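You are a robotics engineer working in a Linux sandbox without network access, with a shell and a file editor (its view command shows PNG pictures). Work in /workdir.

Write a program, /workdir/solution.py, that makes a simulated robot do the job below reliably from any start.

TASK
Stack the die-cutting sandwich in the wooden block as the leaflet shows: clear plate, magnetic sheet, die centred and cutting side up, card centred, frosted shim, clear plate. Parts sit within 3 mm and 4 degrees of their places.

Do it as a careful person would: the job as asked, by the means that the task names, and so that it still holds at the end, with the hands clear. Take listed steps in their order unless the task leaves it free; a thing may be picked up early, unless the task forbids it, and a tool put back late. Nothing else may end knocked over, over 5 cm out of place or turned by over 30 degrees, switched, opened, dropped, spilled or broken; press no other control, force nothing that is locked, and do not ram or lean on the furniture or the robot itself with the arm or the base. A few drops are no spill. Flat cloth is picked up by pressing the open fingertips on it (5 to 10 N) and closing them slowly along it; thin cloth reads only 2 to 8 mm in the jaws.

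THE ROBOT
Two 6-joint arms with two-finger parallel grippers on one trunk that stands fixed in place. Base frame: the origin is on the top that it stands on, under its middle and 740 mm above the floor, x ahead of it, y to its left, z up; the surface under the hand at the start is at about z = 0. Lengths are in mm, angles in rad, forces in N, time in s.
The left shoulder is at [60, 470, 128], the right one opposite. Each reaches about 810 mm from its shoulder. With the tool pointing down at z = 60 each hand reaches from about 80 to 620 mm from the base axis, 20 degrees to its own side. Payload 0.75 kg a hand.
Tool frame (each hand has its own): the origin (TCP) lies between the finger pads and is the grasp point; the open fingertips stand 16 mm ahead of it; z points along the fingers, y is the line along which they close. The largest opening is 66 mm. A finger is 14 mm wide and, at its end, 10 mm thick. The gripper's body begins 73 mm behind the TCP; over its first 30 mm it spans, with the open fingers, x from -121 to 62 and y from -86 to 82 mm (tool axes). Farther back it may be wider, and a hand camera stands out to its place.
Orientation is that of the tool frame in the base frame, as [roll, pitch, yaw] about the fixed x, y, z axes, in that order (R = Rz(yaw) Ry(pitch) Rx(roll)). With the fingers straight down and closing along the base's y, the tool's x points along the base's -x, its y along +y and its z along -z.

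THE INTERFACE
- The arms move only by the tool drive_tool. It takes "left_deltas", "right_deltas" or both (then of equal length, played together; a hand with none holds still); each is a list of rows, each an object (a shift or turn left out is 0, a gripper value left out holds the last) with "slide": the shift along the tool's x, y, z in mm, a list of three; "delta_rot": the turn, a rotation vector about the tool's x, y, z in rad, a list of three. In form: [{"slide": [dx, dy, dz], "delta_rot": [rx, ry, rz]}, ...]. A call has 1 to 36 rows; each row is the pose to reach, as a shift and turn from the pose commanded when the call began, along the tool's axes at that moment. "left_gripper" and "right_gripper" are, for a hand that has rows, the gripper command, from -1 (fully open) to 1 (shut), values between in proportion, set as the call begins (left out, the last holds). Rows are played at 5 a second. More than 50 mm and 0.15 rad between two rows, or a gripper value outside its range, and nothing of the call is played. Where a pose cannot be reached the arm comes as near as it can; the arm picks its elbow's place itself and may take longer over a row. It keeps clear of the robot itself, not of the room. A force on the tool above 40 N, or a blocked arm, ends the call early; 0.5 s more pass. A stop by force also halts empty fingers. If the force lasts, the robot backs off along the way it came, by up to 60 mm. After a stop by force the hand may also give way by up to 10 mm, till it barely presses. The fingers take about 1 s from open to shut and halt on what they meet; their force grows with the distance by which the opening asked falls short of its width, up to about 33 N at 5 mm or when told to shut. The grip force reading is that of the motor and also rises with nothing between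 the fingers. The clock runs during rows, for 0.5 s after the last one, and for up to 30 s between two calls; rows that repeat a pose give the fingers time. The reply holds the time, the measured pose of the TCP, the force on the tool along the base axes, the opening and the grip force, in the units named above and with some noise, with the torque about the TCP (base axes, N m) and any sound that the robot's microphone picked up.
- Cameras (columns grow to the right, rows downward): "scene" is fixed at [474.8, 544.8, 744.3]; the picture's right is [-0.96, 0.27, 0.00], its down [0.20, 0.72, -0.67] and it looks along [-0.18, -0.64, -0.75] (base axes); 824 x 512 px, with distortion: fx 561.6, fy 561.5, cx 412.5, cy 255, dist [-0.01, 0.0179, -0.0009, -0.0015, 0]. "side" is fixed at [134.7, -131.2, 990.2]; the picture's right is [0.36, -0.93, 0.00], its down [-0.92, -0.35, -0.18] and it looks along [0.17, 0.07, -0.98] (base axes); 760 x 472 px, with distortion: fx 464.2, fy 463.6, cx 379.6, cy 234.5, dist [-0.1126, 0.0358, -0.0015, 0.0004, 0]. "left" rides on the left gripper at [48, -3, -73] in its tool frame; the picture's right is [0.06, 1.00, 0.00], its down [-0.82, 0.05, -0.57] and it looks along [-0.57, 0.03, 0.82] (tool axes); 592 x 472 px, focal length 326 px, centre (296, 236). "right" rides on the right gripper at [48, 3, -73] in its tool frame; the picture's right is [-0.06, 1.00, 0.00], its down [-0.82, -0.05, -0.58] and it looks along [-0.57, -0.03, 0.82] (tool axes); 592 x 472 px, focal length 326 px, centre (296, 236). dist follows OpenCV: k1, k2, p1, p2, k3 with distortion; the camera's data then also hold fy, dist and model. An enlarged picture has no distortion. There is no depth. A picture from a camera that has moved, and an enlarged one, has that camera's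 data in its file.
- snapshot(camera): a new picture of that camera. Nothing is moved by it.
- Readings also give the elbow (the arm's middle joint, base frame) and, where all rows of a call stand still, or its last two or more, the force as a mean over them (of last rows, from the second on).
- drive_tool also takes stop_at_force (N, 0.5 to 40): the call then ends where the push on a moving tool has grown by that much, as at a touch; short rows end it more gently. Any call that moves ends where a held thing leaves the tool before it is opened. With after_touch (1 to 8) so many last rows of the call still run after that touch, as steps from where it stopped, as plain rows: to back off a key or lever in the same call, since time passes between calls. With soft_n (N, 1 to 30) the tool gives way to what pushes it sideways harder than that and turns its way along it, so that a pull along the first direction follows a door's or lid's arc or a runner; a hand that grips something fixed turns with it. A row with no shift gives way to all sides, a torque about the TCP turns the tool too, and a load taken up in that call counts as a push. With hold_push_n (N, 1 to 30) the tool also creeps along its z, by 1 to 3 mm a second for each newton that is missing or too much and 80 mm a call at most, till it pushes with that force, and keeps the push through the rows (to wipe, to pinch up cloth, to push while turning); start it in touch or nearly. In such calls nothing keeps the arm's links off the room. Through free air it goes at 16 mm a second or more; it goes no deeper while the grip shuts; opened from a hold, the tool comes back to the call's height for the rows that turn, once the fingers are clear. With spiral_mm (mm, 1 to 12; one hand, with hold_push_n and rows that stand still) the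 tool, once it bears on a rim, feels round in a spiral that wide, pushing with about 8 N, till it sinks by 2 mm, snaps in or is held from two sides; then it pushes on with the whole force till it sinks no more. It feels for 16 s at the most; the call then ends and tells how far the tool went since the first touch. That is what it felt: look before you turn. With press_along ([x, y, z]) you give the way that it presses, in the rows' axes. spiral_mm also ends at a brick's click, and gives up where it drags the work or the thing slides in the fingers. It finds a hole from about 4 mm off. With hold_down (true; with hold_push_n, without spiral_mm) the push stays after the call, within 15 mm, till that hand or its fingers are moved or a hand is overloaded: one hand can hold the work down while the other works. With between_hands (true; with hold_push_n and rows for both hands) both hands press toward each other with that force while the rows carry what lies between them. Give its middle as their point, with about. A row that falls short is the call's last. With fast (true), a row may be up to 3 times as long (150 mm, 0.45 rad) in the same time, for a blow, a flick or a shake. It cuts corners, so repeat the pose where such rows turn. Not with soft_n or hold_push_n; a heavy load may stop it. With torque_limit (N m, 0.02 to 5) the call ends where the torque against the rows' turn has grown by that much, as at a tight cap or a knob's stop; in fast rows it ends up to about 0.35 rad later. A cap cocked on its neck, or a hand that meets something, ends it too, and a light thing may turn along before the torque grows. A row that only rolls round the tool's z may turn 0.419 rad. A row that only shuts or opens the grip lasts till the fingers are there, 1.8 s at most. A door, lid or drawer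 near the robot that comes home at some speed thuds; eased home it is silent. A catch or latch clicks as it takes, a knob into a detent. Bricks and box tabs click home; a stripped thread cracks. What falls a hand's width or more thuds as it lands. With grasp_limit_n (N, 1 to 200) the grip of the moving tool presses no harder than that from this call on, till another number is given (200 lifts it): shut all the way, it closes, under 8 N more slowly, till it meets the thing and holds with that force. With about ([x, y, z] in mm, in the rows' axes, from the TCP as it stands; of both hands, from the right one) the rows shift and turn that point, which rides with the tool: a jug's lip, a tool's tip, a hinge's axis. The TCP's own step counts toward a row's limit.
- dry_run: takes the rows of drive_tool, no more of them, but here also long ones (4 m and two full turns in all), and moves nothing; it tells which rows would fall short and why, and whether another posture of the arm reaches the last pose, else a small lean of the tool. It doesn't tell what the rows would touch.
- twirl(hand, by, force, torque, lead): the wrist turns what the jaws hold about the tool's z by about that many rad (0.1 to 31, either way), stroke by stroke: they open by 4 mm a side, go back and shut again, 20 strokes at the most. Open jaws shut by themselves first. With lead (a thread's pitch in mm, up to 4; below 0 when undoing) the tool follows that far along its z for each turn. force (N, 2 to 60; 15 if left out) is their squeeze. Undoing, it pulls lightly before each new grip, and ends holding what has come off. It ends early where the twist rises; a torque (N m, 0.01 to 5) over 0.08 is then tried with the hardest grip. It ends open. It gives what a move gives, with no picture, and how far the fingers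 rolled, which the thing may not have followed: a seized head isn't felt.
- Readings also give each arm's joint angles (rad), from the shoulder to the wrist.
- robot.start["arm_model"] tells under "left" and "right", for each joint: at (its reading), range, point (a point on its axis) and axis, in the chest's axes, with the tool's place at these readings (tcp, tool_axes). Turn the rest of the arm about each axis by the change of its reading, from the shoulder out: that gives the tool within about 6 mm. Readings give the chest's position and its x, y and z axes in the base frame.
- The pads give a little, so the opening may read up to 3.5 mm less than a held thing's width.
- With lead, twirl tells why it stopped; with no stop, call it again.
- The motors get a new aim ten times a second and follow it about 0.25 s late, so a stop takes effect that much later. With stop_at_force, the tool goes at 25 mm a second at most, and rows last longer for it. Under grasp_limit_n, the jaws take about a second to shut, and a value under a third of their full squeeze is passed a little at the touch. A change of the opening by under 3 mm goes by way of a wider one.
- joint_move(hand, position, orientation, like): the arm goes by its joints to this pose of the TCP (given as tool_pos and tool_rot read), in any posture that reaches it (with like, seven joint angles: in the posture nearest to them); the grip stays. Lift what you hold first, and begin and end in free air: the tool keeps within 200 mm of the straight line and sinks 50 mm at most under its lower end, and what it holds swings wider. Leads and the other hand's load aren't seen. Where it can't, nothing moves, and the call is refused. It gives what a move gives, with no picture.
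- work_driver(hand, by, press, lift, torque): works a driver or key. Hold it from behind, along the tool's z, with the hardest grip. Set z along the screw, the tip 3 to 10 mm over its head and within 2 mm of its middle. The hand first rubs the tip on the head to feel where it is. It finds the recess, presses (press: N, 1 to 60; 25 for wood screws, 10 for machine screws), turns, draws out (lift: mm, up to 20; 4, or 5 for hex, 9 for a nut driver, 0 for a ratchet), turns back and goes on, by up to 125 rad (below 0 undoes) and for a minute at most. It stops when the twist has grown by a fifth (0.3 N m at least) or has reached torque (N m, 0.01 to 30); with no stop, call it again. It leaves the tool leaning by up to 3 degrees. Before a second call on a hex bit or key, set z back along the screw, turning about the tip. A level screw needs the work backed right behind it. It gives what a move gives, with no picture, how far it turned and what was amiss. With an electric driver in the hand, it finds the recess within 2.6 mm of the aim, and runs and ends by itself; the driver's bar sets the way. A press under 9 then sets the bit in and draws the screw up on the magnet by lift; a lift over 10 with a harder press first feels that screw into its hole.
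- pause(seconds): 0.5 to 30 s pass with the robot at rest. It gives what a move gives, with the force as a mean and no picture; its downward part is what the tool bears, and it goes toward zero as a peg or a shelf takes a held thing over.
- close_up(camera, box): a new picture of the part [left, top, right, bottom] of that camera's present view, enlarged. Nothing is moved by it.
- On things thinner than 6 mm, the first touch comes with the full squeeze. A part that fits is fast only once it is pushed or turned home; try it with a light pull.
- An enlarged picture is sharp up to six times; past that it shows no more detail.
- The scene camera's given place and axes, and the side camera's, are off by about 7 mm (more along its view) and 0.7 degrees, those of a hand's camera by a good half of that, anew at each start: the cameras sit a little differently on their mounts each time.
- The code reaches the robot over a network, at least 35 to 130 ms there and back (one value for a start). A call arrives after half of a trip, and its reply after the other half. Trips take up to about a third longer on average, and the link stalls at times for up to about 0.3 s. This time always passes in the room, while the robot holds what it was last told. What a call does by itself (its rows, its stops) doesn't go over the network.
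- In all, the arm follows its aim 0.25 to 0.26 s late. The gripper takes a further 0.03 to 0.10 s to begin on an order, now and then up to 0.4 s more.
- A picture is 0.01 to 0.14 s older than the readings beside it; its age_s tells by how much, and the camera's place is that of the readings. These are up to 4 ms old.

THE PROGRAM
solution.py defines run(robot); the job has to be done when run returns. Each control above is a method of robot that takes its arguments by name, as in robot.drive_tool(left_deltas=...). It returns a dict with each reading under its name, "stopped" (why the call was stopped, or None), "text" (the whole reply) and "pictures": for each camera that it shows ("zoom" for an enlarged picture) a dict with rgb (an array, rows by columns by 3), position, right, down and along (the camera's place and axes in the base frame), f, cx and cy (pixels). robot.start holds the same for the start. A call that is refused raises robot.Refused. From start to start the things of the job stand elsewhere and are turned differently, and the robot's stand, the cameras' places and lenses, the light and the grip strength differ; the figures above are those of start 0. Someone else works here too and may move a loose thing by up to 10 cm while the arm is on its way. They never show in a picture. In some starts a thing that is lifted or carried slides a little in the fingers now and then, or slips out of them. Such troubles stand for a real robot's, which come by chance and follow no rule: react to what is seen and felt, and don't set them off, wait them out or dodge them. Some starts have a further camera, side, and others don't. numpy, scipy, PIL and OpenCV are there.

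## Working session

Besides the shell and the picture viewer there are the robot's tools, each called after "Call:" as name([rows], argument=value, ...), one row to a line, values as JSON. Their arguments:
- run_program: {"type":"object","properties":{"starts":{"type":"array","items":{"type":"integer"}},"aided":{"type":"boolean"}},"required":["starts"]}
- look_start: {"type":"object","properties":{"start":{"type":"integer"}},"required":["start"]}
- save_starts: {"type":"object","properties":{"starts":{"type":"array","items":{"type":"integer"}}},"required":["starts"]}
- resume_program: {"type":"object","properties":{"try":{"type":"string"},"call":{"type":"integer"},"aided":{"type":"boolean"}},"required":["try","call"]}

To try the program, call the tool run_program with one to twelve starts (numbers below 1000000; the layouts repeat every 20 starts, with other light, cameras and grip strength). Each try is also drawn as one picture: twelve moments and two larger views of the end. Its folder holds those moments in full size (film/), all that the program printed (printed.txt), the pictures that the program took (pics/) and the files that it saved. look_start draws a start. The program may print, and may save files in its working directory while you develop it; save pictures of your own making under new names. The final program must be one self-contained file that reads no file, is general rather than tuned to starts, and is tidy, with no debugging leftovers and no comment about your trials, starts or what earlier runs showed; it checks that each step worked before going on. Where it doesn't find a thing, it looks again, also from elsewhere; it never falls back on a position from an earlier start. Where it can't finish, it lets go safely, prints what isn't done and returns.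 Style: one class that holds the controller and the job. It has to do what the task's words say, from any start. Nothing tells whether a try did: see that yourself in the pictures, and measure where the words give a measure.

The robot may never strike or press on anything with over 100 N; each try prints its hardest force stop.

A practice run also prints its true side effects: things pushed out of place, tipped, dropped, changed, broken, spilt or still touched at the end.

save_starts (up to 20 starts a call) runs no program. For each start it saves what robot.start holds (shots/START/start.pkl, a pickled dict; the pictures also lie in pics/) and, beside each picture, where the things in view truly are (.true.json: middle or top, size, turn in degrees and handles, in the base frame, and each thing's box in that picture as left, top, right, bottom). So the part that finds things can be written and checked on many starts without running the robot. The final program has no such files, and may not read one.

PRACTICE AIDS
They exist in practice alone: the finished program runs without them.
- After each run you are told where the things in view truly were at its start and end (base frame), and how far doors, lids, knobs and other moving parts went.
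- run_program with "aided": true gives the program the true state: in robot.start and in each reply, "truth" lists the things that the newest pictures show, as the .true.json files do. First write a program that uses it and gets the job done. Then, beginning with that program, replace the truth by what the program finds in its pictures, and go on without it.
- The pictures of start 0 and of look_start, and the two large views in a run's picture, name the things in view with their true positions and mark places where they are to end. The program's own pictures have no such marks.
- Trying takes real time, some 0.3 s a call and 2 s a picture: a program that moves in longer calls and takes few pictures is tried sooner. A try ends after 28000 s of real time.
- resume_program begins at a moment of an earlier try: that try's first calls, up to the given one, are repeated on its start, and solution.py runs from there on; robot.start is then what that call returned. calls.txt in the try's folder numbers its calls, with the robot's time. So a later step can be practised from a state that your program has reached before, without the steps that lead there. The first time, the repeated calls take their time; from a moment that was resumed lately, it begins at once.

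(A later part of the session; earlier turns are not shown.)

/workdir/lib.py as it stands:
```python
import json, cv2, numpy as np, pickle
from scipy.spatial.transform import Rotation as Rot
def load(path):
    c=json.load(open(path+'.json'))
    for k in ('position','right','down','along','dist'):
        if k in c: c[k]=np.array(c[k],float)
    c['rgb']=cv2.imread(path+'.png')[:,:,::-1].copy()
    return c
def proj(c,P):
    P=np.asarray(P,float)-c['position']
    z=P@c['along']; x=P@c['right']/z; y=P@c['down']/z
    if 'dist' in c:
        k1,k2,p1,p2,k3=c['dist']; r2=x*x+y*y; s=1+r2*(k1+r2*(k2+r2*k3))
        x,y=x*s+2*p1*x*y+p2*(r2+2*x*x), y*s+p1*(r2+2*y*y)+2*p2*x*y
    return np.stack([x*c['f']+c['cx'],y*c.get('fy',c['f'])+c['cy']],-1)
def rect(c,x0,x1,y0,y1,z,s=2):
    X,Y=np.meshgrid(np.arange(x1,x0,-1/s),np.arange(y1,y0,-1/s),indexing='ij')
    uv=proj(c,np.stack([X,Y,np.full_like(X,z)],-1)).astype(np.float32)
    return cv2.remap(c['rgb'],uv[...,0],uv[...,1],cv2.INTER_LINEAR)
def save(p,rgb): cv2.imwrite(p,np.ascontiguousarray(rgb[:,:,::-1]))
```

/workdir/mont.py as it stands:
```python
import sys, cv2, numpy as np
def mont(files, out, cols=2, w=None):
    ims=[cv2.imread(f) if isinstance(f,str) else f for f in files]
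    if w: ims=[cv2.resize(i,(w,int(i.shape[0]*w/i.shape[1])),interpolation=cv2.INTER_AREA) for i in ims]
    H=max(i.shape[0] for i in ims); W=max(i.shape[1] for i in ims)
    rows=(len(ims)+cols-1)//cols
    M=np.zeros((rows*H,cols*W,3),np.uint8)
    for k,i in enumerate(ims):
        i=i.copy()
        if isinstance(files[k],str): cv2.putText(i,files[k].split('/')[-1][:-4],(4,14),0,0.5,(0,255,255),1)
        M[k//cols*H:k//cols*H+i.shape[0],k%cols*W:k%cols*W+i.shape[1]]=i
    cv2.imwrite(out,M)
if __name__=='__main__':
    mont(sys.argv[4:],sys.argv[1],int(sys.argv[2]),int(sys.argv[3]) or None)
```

View /workdir/tmp/a.png

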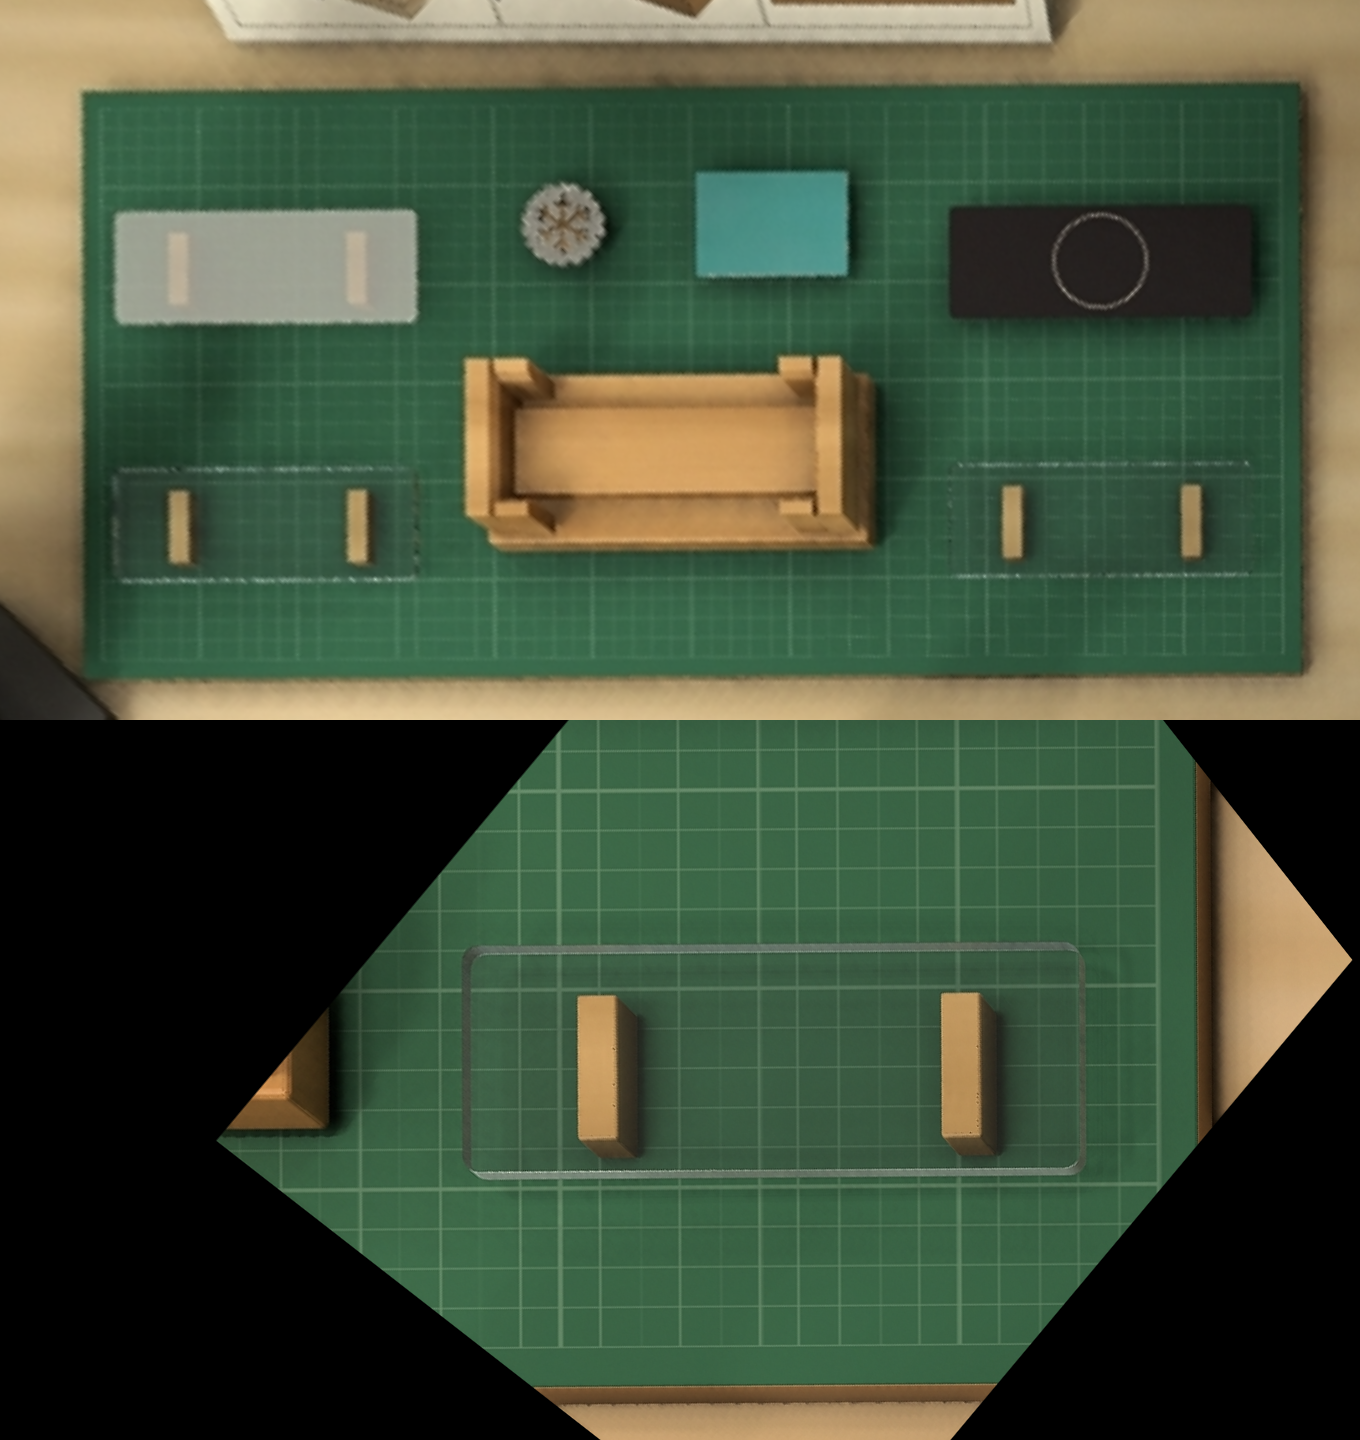

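```bash
cd /workdir; cat > exp_common.py <<'EOF'
import numpy as np, cv2, pickle
from scipy.spatial.transform import Rotation as Rot
LOG=[]
def pose(r,h): return np.array(r[h+'_tool_pos']), Rot.from_euler('xyz', r[h+'_tool_rot']).as_matrix()
def down(yaw, pitch=0, roll=0):
    return Rot.from_euler('z',yaw).as_matrix()@np.diag([-1.,1,-1])@Rot.from_euler('yx',[pitch,roll]).as_matrix()
def proj(c,P):
    P=np.atleast_2d(P)-c['position']
    z=P@c['along']
    return np.c_[P@c['right']/z*c['f']+c['cx'],P@c['down']/z*c['f']+c['cy']]
class X:
    def __init__(s,robot):
        s.robot=robot; s.st=robot.start
        s.cmd={h:pose(s.st,h) for h in ('left','right')}
        s.r=s.st
        LOG.append(dict(kind='start',st={k:v for k,v in s.st.items()}))
    def go(s,h,p,R,tag='',step=30,hold=2,**kw):
        p0,R0=s.cmd[h]
        d=R0.T@(np.array(p,float)-p0); w=Rot.from_matrix(R0.T@R).as_rotvec()
        n=int(max(np.linalg.norm(d)/step,np.linalg.norm(w)/0.12))+1
        rows=[dict(slide=list(d*k/n),delta_rot=list(w*k/n)) for k in range(1,n+1)]
        rows+= [rows[-1]]*hold
        r=s.robot.drive_tool(**{h+'_deltas':rows},**kw)
        s.cmd[h]=(np.array(p,float),R); s.r=r
        LOG.append(dict(kind='go',tag=tag,h=h,p=np.array(p,float),R=R,r={k:v for k,v in r.items() if k!='pictures'}))
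        return r
    def snap(s,h,tag='',box=None):
        r=s.robot.snapshot(camera=h) if box is None else s.robot.close_up(camera=h,box=box)
        LOG.append(dict(kind='pic',tag=tag,h=h,c=list(r['pictures'].values())[0],r={k:v for k,v in s.r.items() if k!='pictures'},cmd=s.cmd.get(h),truth=r.get('truth')))
    def dump(s): pickle.dump(LOG,open('log.pkl','wb'))
EOF
cat exp_common.py > solution.py; cat >> solution.py <<'EOF'
def run(robot):
    x=X(robot)
    x.go('right',[250,-330,250],down(0))
    T={t['name']:t for t in x.st['truth']}
    b=np.array(T['lay-up block']['centre'])
    Y=np.pi/2
    for k,(d,yaw,pitch) in enumerate([((0,0,70),Y,0),((0,0,130),Y,0),((0,50,70),Y,0),((0,-40,70),Y,0.0),((0,0,70),-Y,0),((0,-50,70),-Y,0),((-40,50,90),0,0),((-40,-50,90),0,0),((0,40,60),Y,0.4)]):
        x.go('left',b+d,down(yaw,pitch),tag='block'); x.snap('left','block')
    x.go('left',[260,280,70],down(Y)); x.snap('left','open')
    x.snap('left','openzoom',[148,118,444,354])
    for g in (-0.7,-0.3,1):
        x.go('left',[260,280,70],down(Y),hold=5,left_gripper=g); x.snap('left','g%.1f'%g)
    x.snap('left','shutzoom',[222,150,370,268])
    x.go('left',[260,280,70],down(Y),hold=5,left_gripper=-1)
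    c=x.st['pictures']['scene']; u,v=proj(c,[260,280,80])[0]
    x.snap('scene','tips',[int(u-70),int(v-45),int(u+70),int(v+45)])
    p=np.array([225,70,90.])
    x.go('left',p,down(Y),tag='pre')
    for ax in range(3):
        for k in [2,4,6,8,10,12,10,8,6,4,2,0,-2,-4,-6,-8,-10,-8,-6,-4,-2,0]:
            d=np.zeros(3); d[ax]=k
            x.go('left',p+d,down(Y),tag='step%d'%ax,hold=1)
            if k in (12,-10,0,6): x.snap('left','step%d'%ax)
    x.dump()
EOF
```

```text
(no output)
```

Call:
run_program(starts=[10], aided=true)

```text
start 10: the program ran to its end; ended at 114 s after 116 calls; force stops 0; side effects: none; picture: runs/004_start10/film.png
truly, at the start (base frame, mm): lay-up block middle [225.0, 70.0, 31.0], turned -90.0 degrees; narrow cutting plate middle [195.0, 280.0, 19.0], turned -90.0 degrees; narrow magnetic sheet middle [325.0, -140.0, 18.0], turned -90.0 degrees; snowflake die middle [345.0, 130.0, 18.0], turned -90.0 degrees; card panel middle [345.0, 25.0, 18.0], turned -90.0 degrees; narrow frosted shim middle [325.0, 280.0, 18.0], turned -90.0 degrees; narrow cutting plate middle [195.0, -140.0, 19.0], turned -90.0 degrees; green project board middle [270.0, 70.0, 9.0], turned -90.0 degrees; sandwich leaflet middle [544.0, 53.0, 133.0], turned -89.0 degrees
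truly, at the end (base frame, mm): lay-up block middle [225.0, 70.0, 31.0], turned -90.0 degrees; narrow cutting plate middle [195.0, 280.0, 19.0], turned -90.0 degrees; narrow magnetic sheet middle [325.0, -140.0, 18.0], turned -90.0 degrees; snowflake die middle [345.0, 130.0, 18.0], turned -90.0 degrees; card panel middle [345.0, 25.0, 18.0], turned -90.0 degrees; narrow frosted shim middle [325.0, 280.0, 18.0], turned -90.0 degrees; narrow cutting plate middle [195.0, -140.0, 19.0], turned -90.0 degrees; green project board middle [270.0, 70.0, 9.0], turned -90.0 degrees; sandwich leaflet middle [544.0, 53.0, 133.0], turned -89.0 degrees
```

```bash
cd /workdir; ls runs/004_start10; cat > an1.py <<'EOF'
from lib import *
from mont import mont
np.set_printoptions(precision=2,suppress=True,linewidth=200)
L=pickle.load(open('runs/004_start10/log.pkl','rb'))
for e in L:
    if e['kind']=='go' and (e['tag'].startswith('step') or e['tag']=='pre'):
        r=e['r']; R=Rot.from_euler('xyz',r['left_tool_rot']).as_matrix()
        print(e['tag'],e['p']-[225,70,90],np.array(r['left_tool_pos'])-[225,70,90],np.degrees(Rot.from_matrix(R@e['R'].T).as_rotvec()),(np.array(r['left_joint angles'])*1000).astype(int),r['left_force'])
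pics=[e for e in L if e['kind']=='pic']
mont([e['c']['rgb'][:,:,::-1] for e in pics[:9]],'tmp/a.png',3)
mont([e['c']['rgb'][:,:,::-1] for e in pics[9:16]],'tmp/b.png',3,560)
for e in pics[9:16]: print(e['tag'],e['r']['left_finger_gap'])
EOF
python3 an1.py
```

```text
calls.txt
film
film.png
log.pkl
pics
printed.txt
solution.py
pre [0. 0. 0.] [-0.7  2.7  0.8] [ 0.23 -0.49 -0.07] [1183  312    0 1614   -9 1215 2754] [-1.9, 5.7, -1.0]
step0 [2. 0. 0.] [-0.3  1.5  0.7] [ 0.29 -0.49 -0.07] [1183  316    0 1609   -9 1216 2754] [-2.8, 6.2, -0.6]
step0 [4. 0. 0.] [1.  1.4 0.6] [ 0.29 -0.49 -0.01] [1180  318    0 1607   -9 1216 2754] [-2.6, 6.2, -1.2]
step0 [6. 0. 0.] [ 3.7  1.  -0.3] [ 0.29 -0.49 -0.01] [1175  325    0 1600   -9 1216 2749] [-2.2, 5.5, -1.9]
step0 [8. 0. 0.] [5.9 1.9 0.1] [ 0.29 -0.38  0.1 ] [1169  325    0 1599   -9 1220 2744] [-3.0, 6.4, -1.4]
step0 [10.  0.  0.] [7.5 1.7 0.2] [ 0.29 -0.49 -0.01] [1166  326    0 1597   -9 1220 2740] [-2.1, 5.1, -0.6]
step0 [12.  0.  0.] [ 9.7  1.2 -0.2] [ 0.29 -0.49 -0.01] [1162  330    0 1590   -9 1222 2735] [-3.4, 6.3, -0.8]
step0 [10.  0.  0.] [ 9.8  1.1 -0.2] [ 0.29 -0.49 -0.01] [1162  332    0 1590   -9 1222 2735] [-1.1, 1.6, 1.0]
step0 [8. 0. 0.] [ 9.9  1.  -0.2] [ 0.23 -0.49 -0.01] [1162  332    0 1590   -9 1220 2735] [-0.4, 0.4, 0.2]
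step0 [6. 0. 0.] [ 8.9  0.7 -0.2] [ 0.23 -0.49 -0.01] [1164  332    0 1590   -9 1220 2737] [1.1, -1.9, 0.6]
step0 [4. 0. 0.] [ 7.3 -0.1 -0.1] [ 0.23 -0.49 -0.01] [1168  332    0 1590   -9 1220 2742] [2.1, -3.6, 0.3]
step0 [2. 0. 0.] [ 5.6 -0.7 -0.3] [ 0.23 -0.49 -0.01] [1173  330    0 1590  -10 1220 2745] [2.3, -3.0, 0.2]
step0 [0. 0. 0.] [ 3.1 -0.9 -1. ] [ 0.29 -0.38 -0.01] [1178  330    0 1593  -10 1218 2751] [3.1, -4.3, 0.8]
step0 [-2.  0.  0.] [ 0.7 -1.2 -2.2] [ 0.4  -0.44 -0.07] [1183  330    0 1597  -10 1216 2756] [2.5, -4.9, -0.1]
step0 [-4.  0.  0.] [-1.1 -1.4 -2.7] [ 0.4  -0.44 -0.01] [1187  330    0 1600  -10 1215 2759] [2.6, -5.7, 0.8]
step0 [-6.  0.  0.] [-3.1 -0.7 -4.2] [ 0.69 -0.32 -0.07] [1190  330    0 1606  -10 1213 2763] [2.6, -6.3, -0.4]
step0 [-8.  0.  0.] [-5.8 -0.3 -5. ] [ 0.69 -0.32 -0.01] [1196  328    0 1613  -10 1210 2770] [3.5, -6.9, -0.5]
step0 [-10.   0.   0.] [-6.6  0.  -4.7] [ 0.69 -0.32 -0.01] [1197  325    0 1614  -10 1210 2772] [3.3, -6.9, -0.6]
step0 [-8.  0.  0.] [-6.7  0.1 -4.7] [ 0.69 -0.32 -0.01] [1199  325    0 1616  -10 1210 2772] [0.5, -5.6, -0.6]
step0 [-6.  0.  0.] [-6.7  0.1 -4.5] [ 0.69 -0.32 -0.01] [1199  325    0 1616  -10 1210 2772] [-0.1, -2.1, -0.7]
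step0 [-4.  0.  0.] [-5.   1.1 -4.5] [ 0.8  -0.32 -0.01] [1194  325    0 1616  -10 1211 2768] [-0.9, 1.4, -3.0]
step0 [-2.  0.  0.] [-4.1  1.5 -4.2] [ 0.8  -0.32 -0.01] [1192  325    0 1614  -10 1213 2765] [-0.8, 1.9, -1.9]
step0 [0. 0. 0.] [-2.2  2.4 -4. ] [ 0.8  -0.32 -0.01] [1187  325    0 1614  -10 1215 2759] [-1.6, 2.2, -2.4]
step1 [0. 2. 0.] [-1.7  2.2 -3.8] [ 0.69 -0.26 -0.01] [1185  323    0 1614  -10 1213 2759] [0.3, -2.2, -0.6]
step1 [0. 4. 0.] [-0.8  2.8 -4.4] [ 0.69 -0.26 -0.01] [1183  323    0 1618  -10 1210 2756] [1.2, -5.5, -1.0]
step1 [0. 6. 0.] [-0.4  3.9 -3.7] [ 0.57 -0.26 -0.01] [1182  318    0 1621  -10 1208 2754] [2.0, -6.4, 1.0]
step1 [0. 8. 0.] [-1.   6.  -4.1] [ 0.57 -0.38 -0.01] [1180  312    0 1632  -10 1204 2754] [3.4, -6.1, 0.3]
step1 [ 0. 10.  0.] [-0.4  7.9 -4. ] [ 0.57 -0.38 -0.01] [1178  307    0 1639  -10 1201 2752] [1.9, -7.1, -0.5]
step1 [ 0. 12.  0.] [-0.8 10.  -4.1] [ 0.57 -0.32 -0.01] [1176  302    0 1649  -10 1197 2751] [1.9, -7.3, -0.9]
step1 [ 0. 10.  0.] [-0.8 10.1 -4.1] [ 0.57 -0.32 -0.01] [1176  302    0 1649  -10 1197 2751] [0.2, -1.5, -1.4]
step1 [0. 8. 0.] [-0.8 10.2 -3.9] [ 0.69 -0.32 -0.01] [1176  302    0 1649  -10 1199 2751] [-0.9, 1.8, -2.3]
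step1 [0. 6. 0.] [-0.6  9.1 -2.5] [ 0.52 -0.38 -0.01] [1176  302    0 1642  -10 1203 2751] [-1.4, 4.6, -1.1]
step1 [0. 4. 0.] [0.6 6.3 0.8] [ 0.17 -0.49 -0.01] [1176  304    0 1628  -10 1210 2751] [-2.3, 5.8, -0.4]
step1 [0. 2. 0.] [1.  5.5 1. ] [ 0.17 -0.49 -0.01] [1178  305    0 1623  -10 1211 2751] [-1.8, 5.8, -0.7]
step1 [0. 0. 0.] [ 1.3  3.2 -0.3] [ 0.29 -0.49 -0.01] [1178  314    0 1614  -10 1213 2752] [-2.3, 5.7, -1.2]
step1 [ 0. -2.  0.] [1.5 1.4 0.7] [ 0.29 -0.49 -0.01] [1180  319    0 1606  -10 1218 2752] [-1.3, 7.1, -0.7]
step1 [ 0. -4.  0.] [ 1.1 -1.1  0.9] [ 0.29 -0.49 -0.13] [1182  326    0 1593  -10 1222 2754] [-2.4, 6.2, -1.8]
step1 [ 0. -6.  0.] [ 1.7 -2.6  1.3] [ 0.29 -0.49 -0.01] [1183  332    0 1585  -10 1227 2756] [-2.8, 6.0, -1.2]
step1 [ 0. -8.  0.] [ 1.5 -5.7  0.8] [ 0.17 -0.49 -0.13] [1185  339    0 1574  -10 1229 2758] [-1.6, 6.5, -0.8]
step1 [  0. -10.   0.] [ 1.3 -7.4  1.7] [ 0.17 -0.49 -0.13] [1187  342    0 1566  -10 1232 2759] [-1.9, 7.1, -0.6]
step1 [ 0. -8.  0.] [ 1.3 -7.5  1.7] [ 0.17 -0.49 -0.13] [1187  342    0 1566  -10 1232 2759] [-0.2, 2.4, 0.3]
step1 [ 0. -6.  0.] [ 1.5 -7.5  0.7] [ 0.06 -0.61 -0.13] [1187  342    0 1569  -10 1227 2759] [0.9, -3.5, 0.3]
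step1 [ 0. -4.  0.] [ 1.  -6.1 -1.1] [ 0.29 -0.49 -0.13] [1187  342    0 1576  -10 1225 2759] [1.6, -4.4, 1.1]
step1 [ 0. -2.  0.] [ 0.1 -3.7 -4. ] [ 0.69 -0.26 -0.13] [1187  342    0 1587  -10 1222 2759] [2.8, -7.5, 0.4]
step1 [0. 0. 0.] [-0.6 -2.5 -3.7] [ 0.69 -0.26 -0.13] [1187  337    0 1592  -10 1220 2759] [2.5, -7.4, -0.5]
step2 [0. 0. 2.] [-0.6 -1.6 -2.7] [ 0.8  -0.32 -0.07] [1187  335    0 1592  -10 1223 2759] [1.9, -4.3, -1.9]
step2 [0. 0. 4.] [-0.5 -1.2 -1.2] [ 0.69 -0.26 -0.13] [1187  332    0 1592  -10 1227 2759] [1.9, -4.9, -0.4]
step2 [0. 0. 6.] [-0.7 -0.3 -0.2] [ 0.92 -0.21 -0.01] [1185  330    0 1592  -10 1232 2759] [0.6, -2.5, -1.0]
step2 [0. 0. 8.] [-1.1  1.   0.7] [ 1.09 -0.21 -0.01] [1185  328    0 1592  -10 1237 2758] [-0.4, -2.3, -2.6]
step2 [ 0.  0. 10.] [-1.6  1.9  1.2] [ 1.43 -0.09 -0.01] [1185  326    0 1592  -10 1244 2758] [-0.2, -0.4, -3.1]
step2 [ 0.  0. 12.] [-1.6  2.4  2.6] [ 1.43  0.03 -0.01] [1185  323    0 1592  -10 1250 2758] [-0.5, -0.9, -4.4]
step2 [ 0.  0. 10.] [-1.4  2.1  3. ] [ 1.32 -0.09 -0.01] [1185  323    0 1590  -10 1248 2758] [0.1, -2.0, -2.8]
step2 [0. 0. 8.] [-1.   1.   3.5] [ 0.97 -0.21 -0.01] [1185  323    0 1590  -10 1243 2758] [0.3, -1.5, -1.6]
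step2 [0. 0. 6.] [-0.2 -0.8  3.4] [ 0.52 -0.38 -0.01] [1185  323    0 1590  -10 1234 2758] [0.8, -2.5, -0.8]
step2 [0. 0. 4.] [ 0.1 -1.5  3.3] [ 0.17 -0.49 -0.01] [1185  323    0 1590  -10 1229 2758] [0.8, -2.0, 1.0]
step2 [0. 0. 2.] [ 0.3 -2.2  3.4] [-0.   -0.61 -0.01] [1185  323    0 1592  -10 1223 2758] [1.4, -2.6, 1.3]
step2 [0. 0. 0.] [ 0.6 -2.5  2.1] [-0.11 -0.72 -0.01] [1185  323    0 1595  -10 1218 2758] [1.3, -3.6, 2.3]
step2 [ 0.  0. -2.] [ 0.5 -1.9  0.6] [-0.17 -0.72 -0.01] [1185  323    0 1600  -10 1210 2758] [0.1, -2.6, 2.2]
step2 [ 0.  0. -4.] [ 0.6 -2.5 -0.1] [-0.29 -0.78 -0.01] [1185  323    0 1604  -10 1204 2758] [0.7, -2.4, 1.1]
step2 [ 0.  0. -6.] [ 0.7 -2.7 -0.8] [-0.52 -0.78 -0.01] [1185  323    0 1606  -10 1199 2758] [0.4, -0.7, 3.1]
step2 [ 0.  0. -8.] [ 0.6 -1.8 -2.7] [-0.52 -0.78 -0.01] [1185  323    0 1611  -10 1194 2758] [-0.1, -0.7, 3.2]
step2 [  0.   0. -10.] [ 0.7 -1.9 -4.6] [-0.4  -0.78 -0.01] [1185  326    0 1613  -10 1190 2758] [0.2, 0.5, 2.8]
step2 [ 0.  0. -8.] [ 0.6 -1.8 -4.8] [-0.4  -0.78 -0.01] [1185  326    0 1613  -10 1190 2758] [1.0, -1.0, 1.9]
step2 [ 0.  0. -6.] [ 0.  -0.5 -4.7] [ 0.11 -0.61 -0.01] [1185  326    0 1613  -10 1199 2758] [-1.0, 0.0, -0.6]
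step2 [ 0.  0. -4.] [-0.4  0.4 -4.8] [ 0.29 -0.49 -0.01] [1185  326    0 1613  -10 1203 2758] [-0.2, -0.4, -0.6]
step2 [ 0.  0. -2.] [-0.4  1.  -4.6] [ 0.52 -0.44 -0.01] [1183  326    0 1613  -10 1208 2758] [-1.4, 2.0, -1.8]
step2 [0. 0. 0.] [-0.9  1.9 -4.6] [ 0.8  -0.32 -0.01] [1183  326    0 1613  -10 1213 2758] [-0.5, 1.1, -2.0]
open 66.1
openzoom 66.1
g-0.7 56.2
g-0.3 42.8
g1.0 0.0
shutzoom 0.0
tips 65.7
```

View /workdir/tmp/b.png

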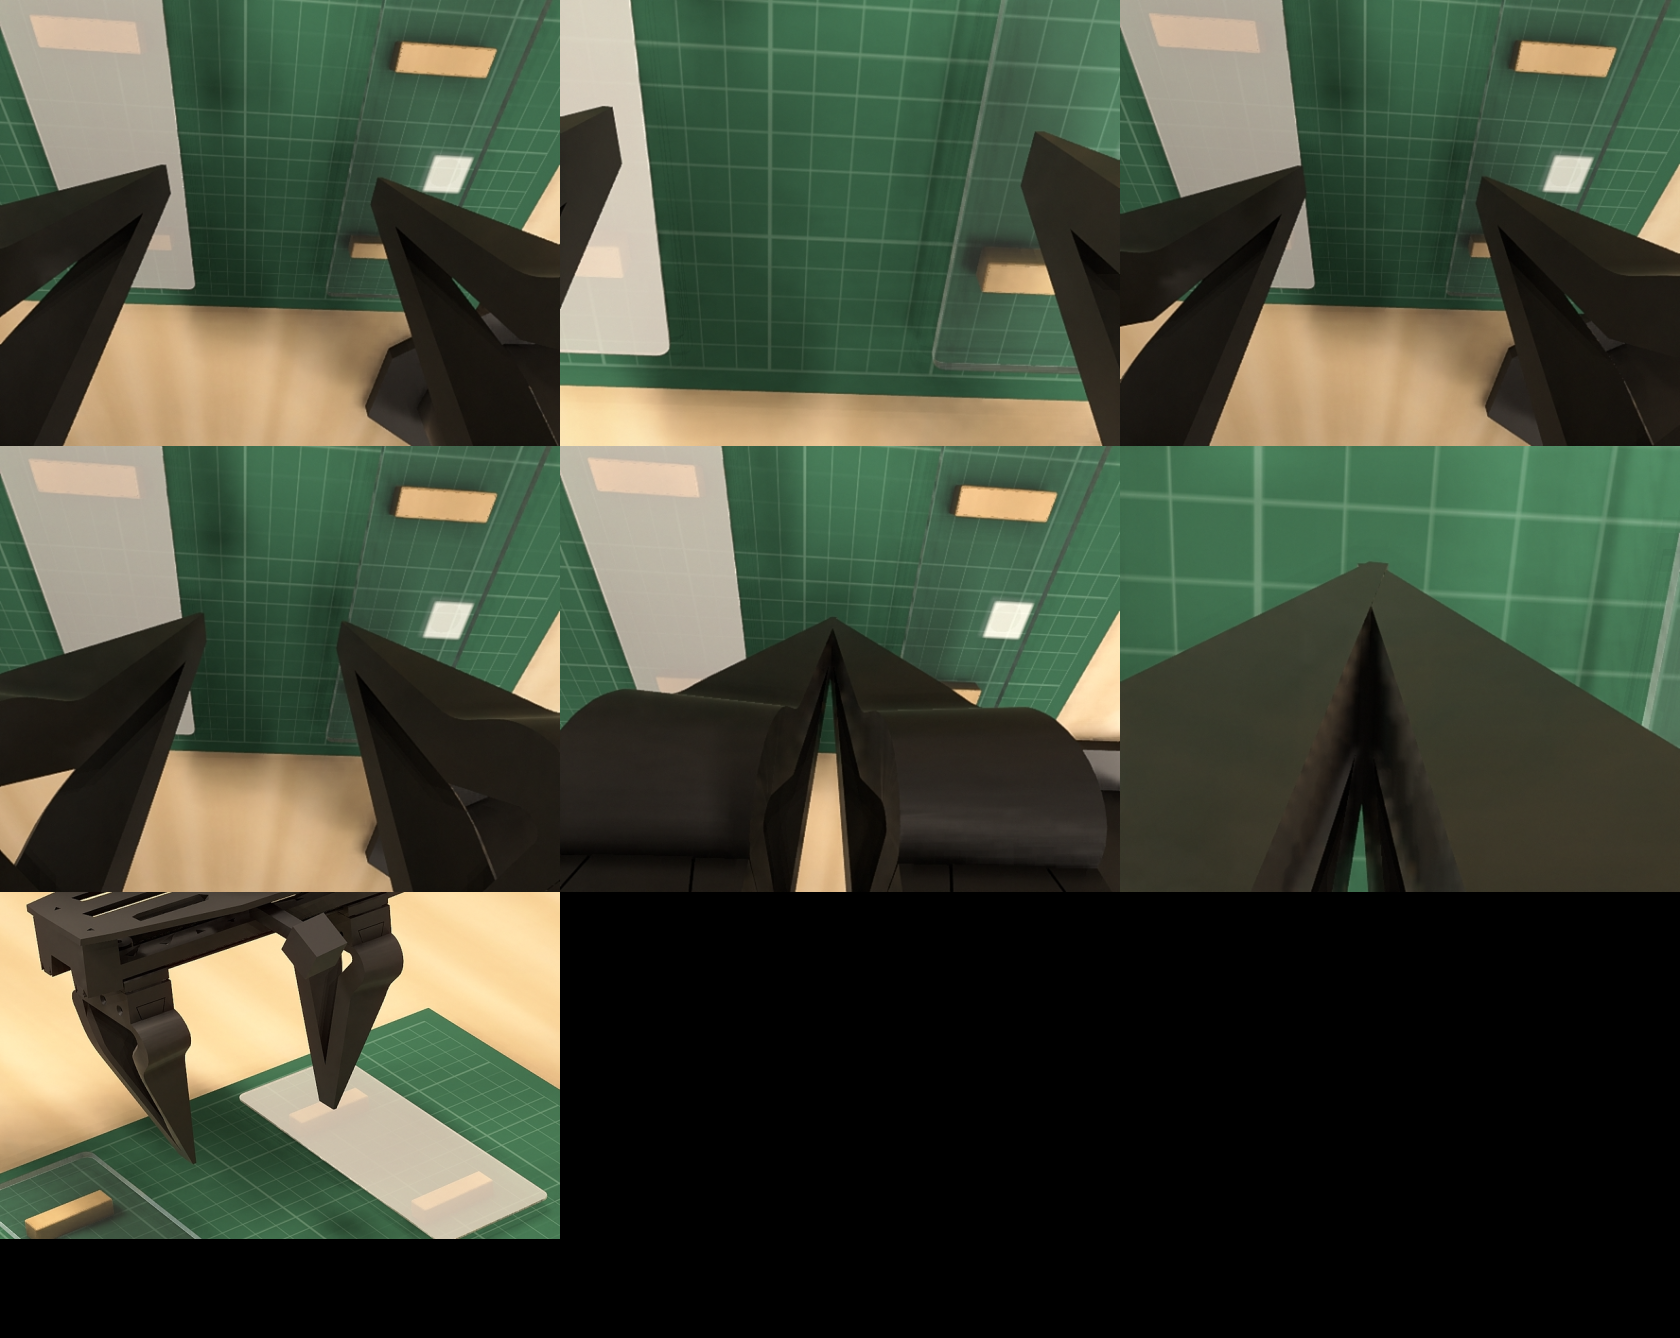

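```bash
cd /workdir; cat > grid.py <<'EOF'
import cv2, numpy as np
from scipy.spatial.transform import Rotation as Rot

def rotvec(w): return Rot.from_rotvec(w).as_matrix()
def frame(R=np.eye(3), p=(0,0,0)):
    T=np.eye(4); T[:3,:3]=R; T[:3,3]=p; return T
def flat(x,y,z,yaw): return frame(rotvec([0,0,yaw]),(x,y,z))
def cam_frame(c):
    u,_,vt=np.linalg.svd(np.c_[c['right'],c['down'],c['along']])
    return frame(u@vt,c['position'])
def green_mask(rgb):
    s=cv2.GaussianBlur(rgb.astype(np.float32),(0,0),1.0)+4
    r,g,b=s[...,0],s[...,1],s[...,2]
    return (g>1.12*r)&(g>1.08*b)&(g>25)&(g-b>0.3*(g-r))
def ridges(c,sigma=1.2):
    rgb=c['rgb']
    m=green_mask(rgb).astype(np.uint8)
    m=cv2.erode(cv2.morphologyEx(m,cv2.MORPH_CLOSE,np.ones((3,3))),np.ones((7,7)),borderValue=0)>0
    g=cv2.GaussianBlur(np.log(rgb.astype(np.float32)@np.float32([.4,.4,.2])+10),(0,0),sigma)
    gx,gy=cv2.Sobel(g,-1,1,0)/8,cv2.Sobel(g,-1,0,1)/8
    xx,yy,xy=cv2.Sobel(g,-1,2,0)/4,cv2.Sobel(g,-1,0,2)/4,cv2.Sobel(g,-1,1,1)/4
    half=np.hypot((xx-yy)/2,xy)
    k1=-(xx+yy)/2+half; k2=-(xx+yy)/2-half
    w=np.maximum(k1,0)**2
    a=0.5*np.arctan2(-cv2.GaussianBlur(w*2*xy,(0,0),1.5),-cv2.GaussianBlur(w*(xx-yy),(0,0),1.5))
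    nx,ny=np.cos(a),np.sin(a)
    t=(gx*nx+gy*ny)/np.maximum(k1,1e-6)
    ok=m&(k1>0.003)&(np.abs(k2)<0.4*k1)&(np.abs(t)<0.6)
    v,u=np.nonzero(ok)
    x=(u+0.5+t[ok]*nx[ok]-c['cx'])/c['f']; y=(v+0.5+t[ok]*ny[ok]-c['cy'])/c['f']
    rays=np.c_[x,y,np.ones_like(x)]
    N=np.cross(rays,np.c_[-ny[ok],nx[ok],np.zeros_like(x)]); N/=np.linalg.norm(N,axis=1)[:,None]
    return rays,N,k1[ok]
def register(c,T0,verbose=False):
    """T0: prior camera pose in the mat frame (z=0 at the mat's surface)."""
    rays,N,k=ridges(c)
    if len(k)<200: return None
    w0=np.minimum(k,np.percentile(k,80)); w0=w0/w0.mean()
    R=T0[:3,:3].copy()
    for s in (0.15,0.1,0.06,0.04,0.03,0.03,0.02,0.02):
        n=N@R.T
        fam=np.abs(n[:,0])>np.abs(n[:,1])
        d=np.where(fam[:,None],[0,1.,0],[1.,0,0])
        r=(n*d).sum(1); J=np.cross(n,d); w=w0/(1+(r/s)**2)**2
        R=rotvec(-np.linalg.solve(J.T@(J*w[:,None])+1e-3*np.eye(3),J.T@(w*r)))@R
    d=rays@R.T
    good=(np.abs(r)<0.1)&(d[:,2]<-0.3*np.linalg.norm(d,axis=1))
    rays,fam,w0,k,d=rays[good],fam[good],w0[good],k[good],d[good]
    ax=np.where(fam,0,1); idx=np.arange(len(ax))
    if min(fam.sum(),(~fam).sum())<60: return None
    a=-d[idx,ax]/d[:,2]
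    wn=w0*(d[:,2]**2/(d**2).sum(1))**2
    hs=T0[2,3]+np.arange(-22,22,0.25)
    S=np.array([(wn[ax==i]*np.exp(2j*np.pi*np.outer(hs,a[ax==i])/10)).sum(1) for i in (0,1)])
    j=np.argmax(np.abs(S).sum(0))
    p=np.array([0,0,hs[j]])
    for i in (0,1):
        ph=-np.angle(S[i,j])/(2*np.pi)*10
        p[i]=ph+10*np.round((T0[i,3]-ph)/10)
    for s in (4,3,2,1.5,1,1,0.7,0.7):
        d=rays@R.T; t=-p[2]/d[:,2]; P=p+d*t[:,None]
        q=P[idx,ax]; e=np.eye(3)[ax]
        g=e-np.array([0,0,1.])*(d[idx,ax]/d[:,2])[:,None]
        px=np.linalg.norm((g@R)[:,:2],axis=1)*t/c['f']
        r=(q-10*np.round(q/10))/px
        J=np.c_[g,np.cross(d*t[:,None],g)]/px[:,None]
        w=w0/(1+(r/s)**2)**2
        H=J.T@(J*w[:,None])
        x=-np.linalg.solve(H+np.diag([1e-3]*3+[10.]*3),J.T@(w*r))
        p=p+x[:3]; R=rotvec(x[3:])@R
    inl=np.abs(r)<0.8
    line=np.round(q/10).astype(int); marg=[]
    for i in (0,1):
        sel=inl&(ax==i)
        ids=np.unique(line[sel]); ids=np.array([l for l in ids if (line[sel]==l).sum()>=8])
        if len(ids)<3: return None
        val=np.array([np.median(np.log(k*px)[sel&(line==l)]) for l in ids]); cnt=np.array([np.sqrt((line[sel]==l).sum()) for l in ids])
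        val=val-np.array([np.median(val[np.abs(ids-l)<=3]) for l in ids])
        sc=np.array([(val*cnt)[ids%5==m].sum() for m in range(5)])/np.sqrt(cnt@cnt/5)
        m=np.argmax(sc); marg.append(sc[m]-np.sort(sc)[-2])
        p[i]-=10*m; p[i]+=50*np.round((T0[i,3]-p[i])/50)
    sd=np.sqrt(np.diag(np.linalg.inv(H)))
    return frame(R,p),dict(n=int(inl.sum()),frac=inl.mean(),rms=np.sqrt(np.mean(r[inl]**2)),marg=np.array(marg),sd=sd)
EOF
cat > an2.py <<'EOF'
from lib import *
from grid import *
import time
np.set_printoptions(precision=2,suppress=True,linewidth=200)
L=pickle.load(open('runs/004_start10/log.pkl','rb'))
B=flat(270,70,9,-np.pi/2)
for e in L:
    if e['kind']=='pic' and e['h']=='left':
        c=e['c']; C=cam_frame(c); t=time.time()
        res=register(c,np.linalg.inv(B)@C)
        if res is None: print(e['tag'],None); continue
        T,q=res; W=B@T
        Tt=frame(Rot.from_euler('xyz',e['r']['left_tool_rot']).as_matrix(),e['r']['left_tool_pos'])
        Wt=W@np.linalg.inv(C)@Tt
        print(e['tag'],Tt[:3,3],'dcam',W[:3,3]-C[:3,3],'dtcp',Wt[:3,3]-Tt[:3,3],'drot',np.degrees(Rot.from_matrix(W[:3,:3]@C[:3,:3].T).as_rotvec()),q['n'],'%.2f %.2f'%(q['frac'],q['rms']),q['marg'],q['sd'][:3],'%.2fs'%(time.time()-t))
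EOF
python3 an2.py
```

```text
block [227.3  69.5 105.3] dcam [-3.59 10.56  2.55] dtcp [-4.69  3.73 -1.38] drot [-5.21  1.11 -0.46] 2759 0.36 0.42 [0.84 1.3 ] [0.07 0.12 0.05] 0.28s
block [224.8  73.1 151.8] dcam [-5.92 14.25  3.01] dtcp [-6.45  7.04 -1.42] drot [-5.61  0.92 -0.82] 3002 0.43 0.41 [0.59 1.51] [0.1  0.18 0.07] 0.21s
block [224.5 118.2  98.8] dcam [-1.77  8.31  1.81] dtcp [-3.78  2.12 -1.84] drot [-4.78  1.68 -0.21] 2725 0.36 0.39 [1.   1.08] [0.07 0.13 0.04] 0.21s
block [226.4  31.1 102.2] dcam [-0.73 11.28  3.04] dtcp [-2.86  4.14 -1.12] drot [-5.52  1.94 -0.51] 1957 0.28 0.38 [0.1  0.85] [0.07 0.16 0.05] 0.20s
block [225.1  69.   96.7] dcam [ 1.   -5.15 -0.18] dtcp [-0.46 -1.89 -2.22] drot [ 2.51  0.99 -0.2 ] 2232 0.31 0.44 [0.62 1.49] [0.07 0.13 0.04] 0.21s
block [226.4  23.9  99.8] dcam [ 0.62 -6.85  0.92] dtcp [-0.73 -2.74 -1.65] drot [ 3.18  0.77 -0.45] 2095 0.29 0.37 [0.42 1.3 ] [0.07 0.16 0.05] 0.21s
block [186.8 120.  118.8] dcam [7.24 2.1  2.71] dtcp [ 0.6   1.39 -1.35] drot [-0.41  5.12 -0.23] 5514 0.54 0.37 [1.84 0.69] [0.08 0.1  0.04] 0.29s
block [186.1  23.7 121.9] dcam [ 6.81 -2.6   6.48] dtcp [ 0.57 -1.29  2.72] drot [ 1.26  4.82 -0.41] 3923 0.39 0.41 [2.32 0.67] [0.09 0.1  0.06] 0.27s
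block [225.4 109.4  90.4] dcam [0.47 0.58 2.62] dtcp [-0.79 -2.27  2.17] drot [-1.9   0.78  0.36] 7879 0.92 0.25 [1.1 1.3] [0.04 0.05 0.02] 0.24s
open [259.8 275.9  70.9] dcam [-2.06 -0.54  0.69] dtcp [-3.68 -3.38 -1.  ] drot [-2.19  1.14  0.2 ] 6852 0.80 0.27 [2.23 1.29] [0.05 0.03 0.03] 0.23s
openzoom [259.8 275.9  70.9] dcam [-2.31 -1.03  0.69] dtcp [-3.8  -3.73 -0.92] drot [-2.08  1.05  0.18] 7164 0.62 0.29 [0.49 0.02] [0.03 0.04 0.03] 0.32s
g-0.7 [259.6 276.3  71.1] dcam [-2.06 -0.49  0.65] dtcp [-3.69 -3.35 -1.05] drot [-2.2   1.14  0.2 ] 6818 0.80 0.27 [2.17 1.31] [0.05 0.03 0.03] 0.23s
g-0.3 [259.6 276.4  70.9] dcam [-2.1  -0.48  0.71] dtcp [-3.73 -3.36 -1.  ] drot [-2.22  1.14  0.2 ] 6670 0.80 0.26 [2.08 1.23] [0.05 0.03 0.03] 0.22s
g1.0 [259.5 276.7  70.8] dcam [-2.16 -0.22  0.81] dtcp [-3.74 -3.3  -1.02] drot [-2.37  1.1   0.19] 5632 0.78 0.24 [1.74 1.17] [0.06 0.03 0.03] 0.20s
shutzoom None
step0 [228.7  71.   89.7] dcam [-3.66  9.45  2.46] dtcp [-4.65  2.56 -1.56] drot [-5.27  0.99 -0.39] 2458 0.33 0.42 [0.5  0.87] [0.06 0.12 0.04] 0.20s
step0 [234.7  71.2  89.8] dcam [-3.57  9.65  2.64] dtcp [-4.57  2.75 -1.4 ] drot [-5.29  1.02 -0.42] 2572 0.34 0.41 [0.66 0.97] [0.06 0.11 0.04] 0.20s
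step0 [233.9  70.7  89.8] dcam [-3.14 10.03  2.98] dtcp [-4.31  2.9  -1.19] drot [-5.47  1.13 -0.39] 2623 0.34 0.40 [0.13 0.8 ] [0.05 0.11 0.04] 0.21s
step0 [228.1  69.1  89. ] dcam [-2.81  9.98  2.76] dtcp [-4.17  2.9  -1.39] drot [-5.45  1.25 -0.35] 2450 0.33 0.38 [0.39 0.47] [0.05 0.11 0.04] 0.19s
step0 [218.4  70.   85.3] dcam [-2.19  9.63  2.81] dtcp [-3.88  2.65 -1.32] drot [-5.38  1.48 -0.29] 2401 0.33 0.36 [0.23 1.04] [0.04 0.11 0.04] 0.20s
step0 [222.8  72.4  86. ] dcam [-2.2  -9.98  2.67] dtcp [ -3.87 -17.08  -1.55] drot [-5.48  1.47 -0.31] 2484 0.34 0.38 [0.02 1.03] [0.05 0.11 0.04] 0.19s
step1 [224.6  73.9  86.3] dcam [-2.   10.27  2.68] dtcp [-3.71  2.99 -1.58] drot [-5.61  1.49 -0.3 ] 2554 0.35 0.37 [0.28 1.1 ] [0.04 0.1  0.04] 0.20s
step1 [224.2  80.   85.9] dcam [-3.47  9.72  2.52] dtcp [-4.66  2.68 -1.67] drot [-5.43  1.13 -0.37] 2366 0.33 0.41 [0.43 0.96] [0.06 0.12 0.04] 0.19s
step1 [224.4  79.1  87.5] dcam [-3.8   9.62  2.47] dtcp [-4.83  2.75 -1.61] drot [-5.28  1.02 -0.39] 2355 0.32 0.41 [0.45 1.04] [0.06 0.13 0.04] 0.19s
step1 [226.3  73.2  89.7] dcam [-3.62  9.63  2.64] dtcp [-4.69  2.75 -1.42] drot [-5.27  1.04 -0.39] 2516 0.34 0.42 [0.74 1.09] [0.07 0.13 0.04] 0.20s
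step1 [226.3  62.6  91.7] dcam [-2.75 10.46  3.41] dtcp [-4.19  3.36 -0.73] drot [-5.48  1.34 -0.39] 2606 0.35 0.38 [0.35 1.01] [0.04 0.12 0.04] 0.19s
step1 [224.4  67.5  86.3] dcam [-2.22  9.63  2.91] dtcp [-3.86  2.74 -1.18] drot [-5.32  1.46 -0.32] 2516 0.34 0.39 [0.4  1.07] [0.05 0.11 0.04] 0.20s
step2 [224.3  69.7  89.8] dcam [-2.56 10.44  2.86] dtcp [-4.05  3.29 -1.42] drot [-5.53  1.35 -0.34] 2477 0.34 0.39 [0.4  1.21] [0.05 0.12 0.04] 0.19s
step2 [223.4  72.4  92.6] dcam [-3.35 10.28  2.86] dtcp [-4.59  3.3  -1.41] drot [-5.42  1.2  -0.39] 2490 0.34 0.40 [0.44 1.07] [0.06 0.12 0.04] 0.20s
step2 [224.8  69.2  93.4] dcam [-2.95 10.92  3.01] dtcp [-4.29  3.56 -1.3 ] drot [-5.67  1.26 -0.39] 2532 0.34 0.41 [0.25 1.14] [0.05 0.13 0.05] 0.20s
step2 [225.6  67.5  92.1] dcam [-2.33 10.84  2.77] dtcp [-3.86  3.55 -1.4 ] drot [-5.56  1.37 -0.35] 2627 0.35 0.39 [0.29 1.03] [0.05 0.12 0.04] 0.20s
step2 [225.7  68.1  85.4] dcam [-1.85  9.96  2.74] dtcp [-3.6   2.83 -1.32] drot [-5.43  1.5  -0.3 ] 2689 0.35 0.38 [0.12 1.08] [0.04 0.1  0.04] 0.20s
step2 [224.1  71.9  85.4] dcam [-2.54  9.97  2.9 ] dtcp [-4.04  2.92 -1.31] drot [-5.45  1.35 -0.32] 2547 0.35 0.40 [0.26 1.05] [0.05 0.12 0.04] 0.19s
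```

```bash
cd /workdir; cat > an3.py <<'EOF'
from lib import *
from grid import *
from mont import mont
L=pickle.load(open('runs/004_start10/log.pkl','rb'))
B=flat(270,70,9,-np.pi/2)
pics=[e for e in L if e['kind']=='pic']
out=[]
for e in (pics[0],pics[6]):
    c=e['c']; rays,N,k=ridges(c)
    im=cv2.resize(c['rgb'],None,fx=1.4,fy=1.4)
    T=np.linalg.inv(B)@cam_frame(c)
    n=N@T[:3,:3].T; fam=np.abs(n[:,0])>np.abs(n[:,1])
    for r,f in zip(rays,fam):
        im[int((r[1]*c['f']+c['cy'])*1.4),int((r[0]*c['f']+c['cx'])*1.4)]=(255,0,0) if f else (0,0,255)
    out.append(im[:,:,::-1])
    for f,ax in ((fam,1),(~fam,0)): print(np.histogram(n[f,ax],np.arange(-.2,.21,.02))[0])
mont(out,'tmp/a.png',2)
EOF
python3 an3.py
```

```text
[   0    0    0    0    0    0    4  308 1090 1115  346  135  352  283
  159   79   45   47   32   35]
[ 15  15  19  27  33  75 308 692 513 334 388 593 565 278  88  30  21  19
   8   9]
[ 13  19  17  28  42  76 213 490 559 588 623 659 779 472 218  98  63  33
  30  22]
[   0    0    0    0    0    0    0  310 1082 1525  994  532  490  333
  166  114   65   64   33   35]
```

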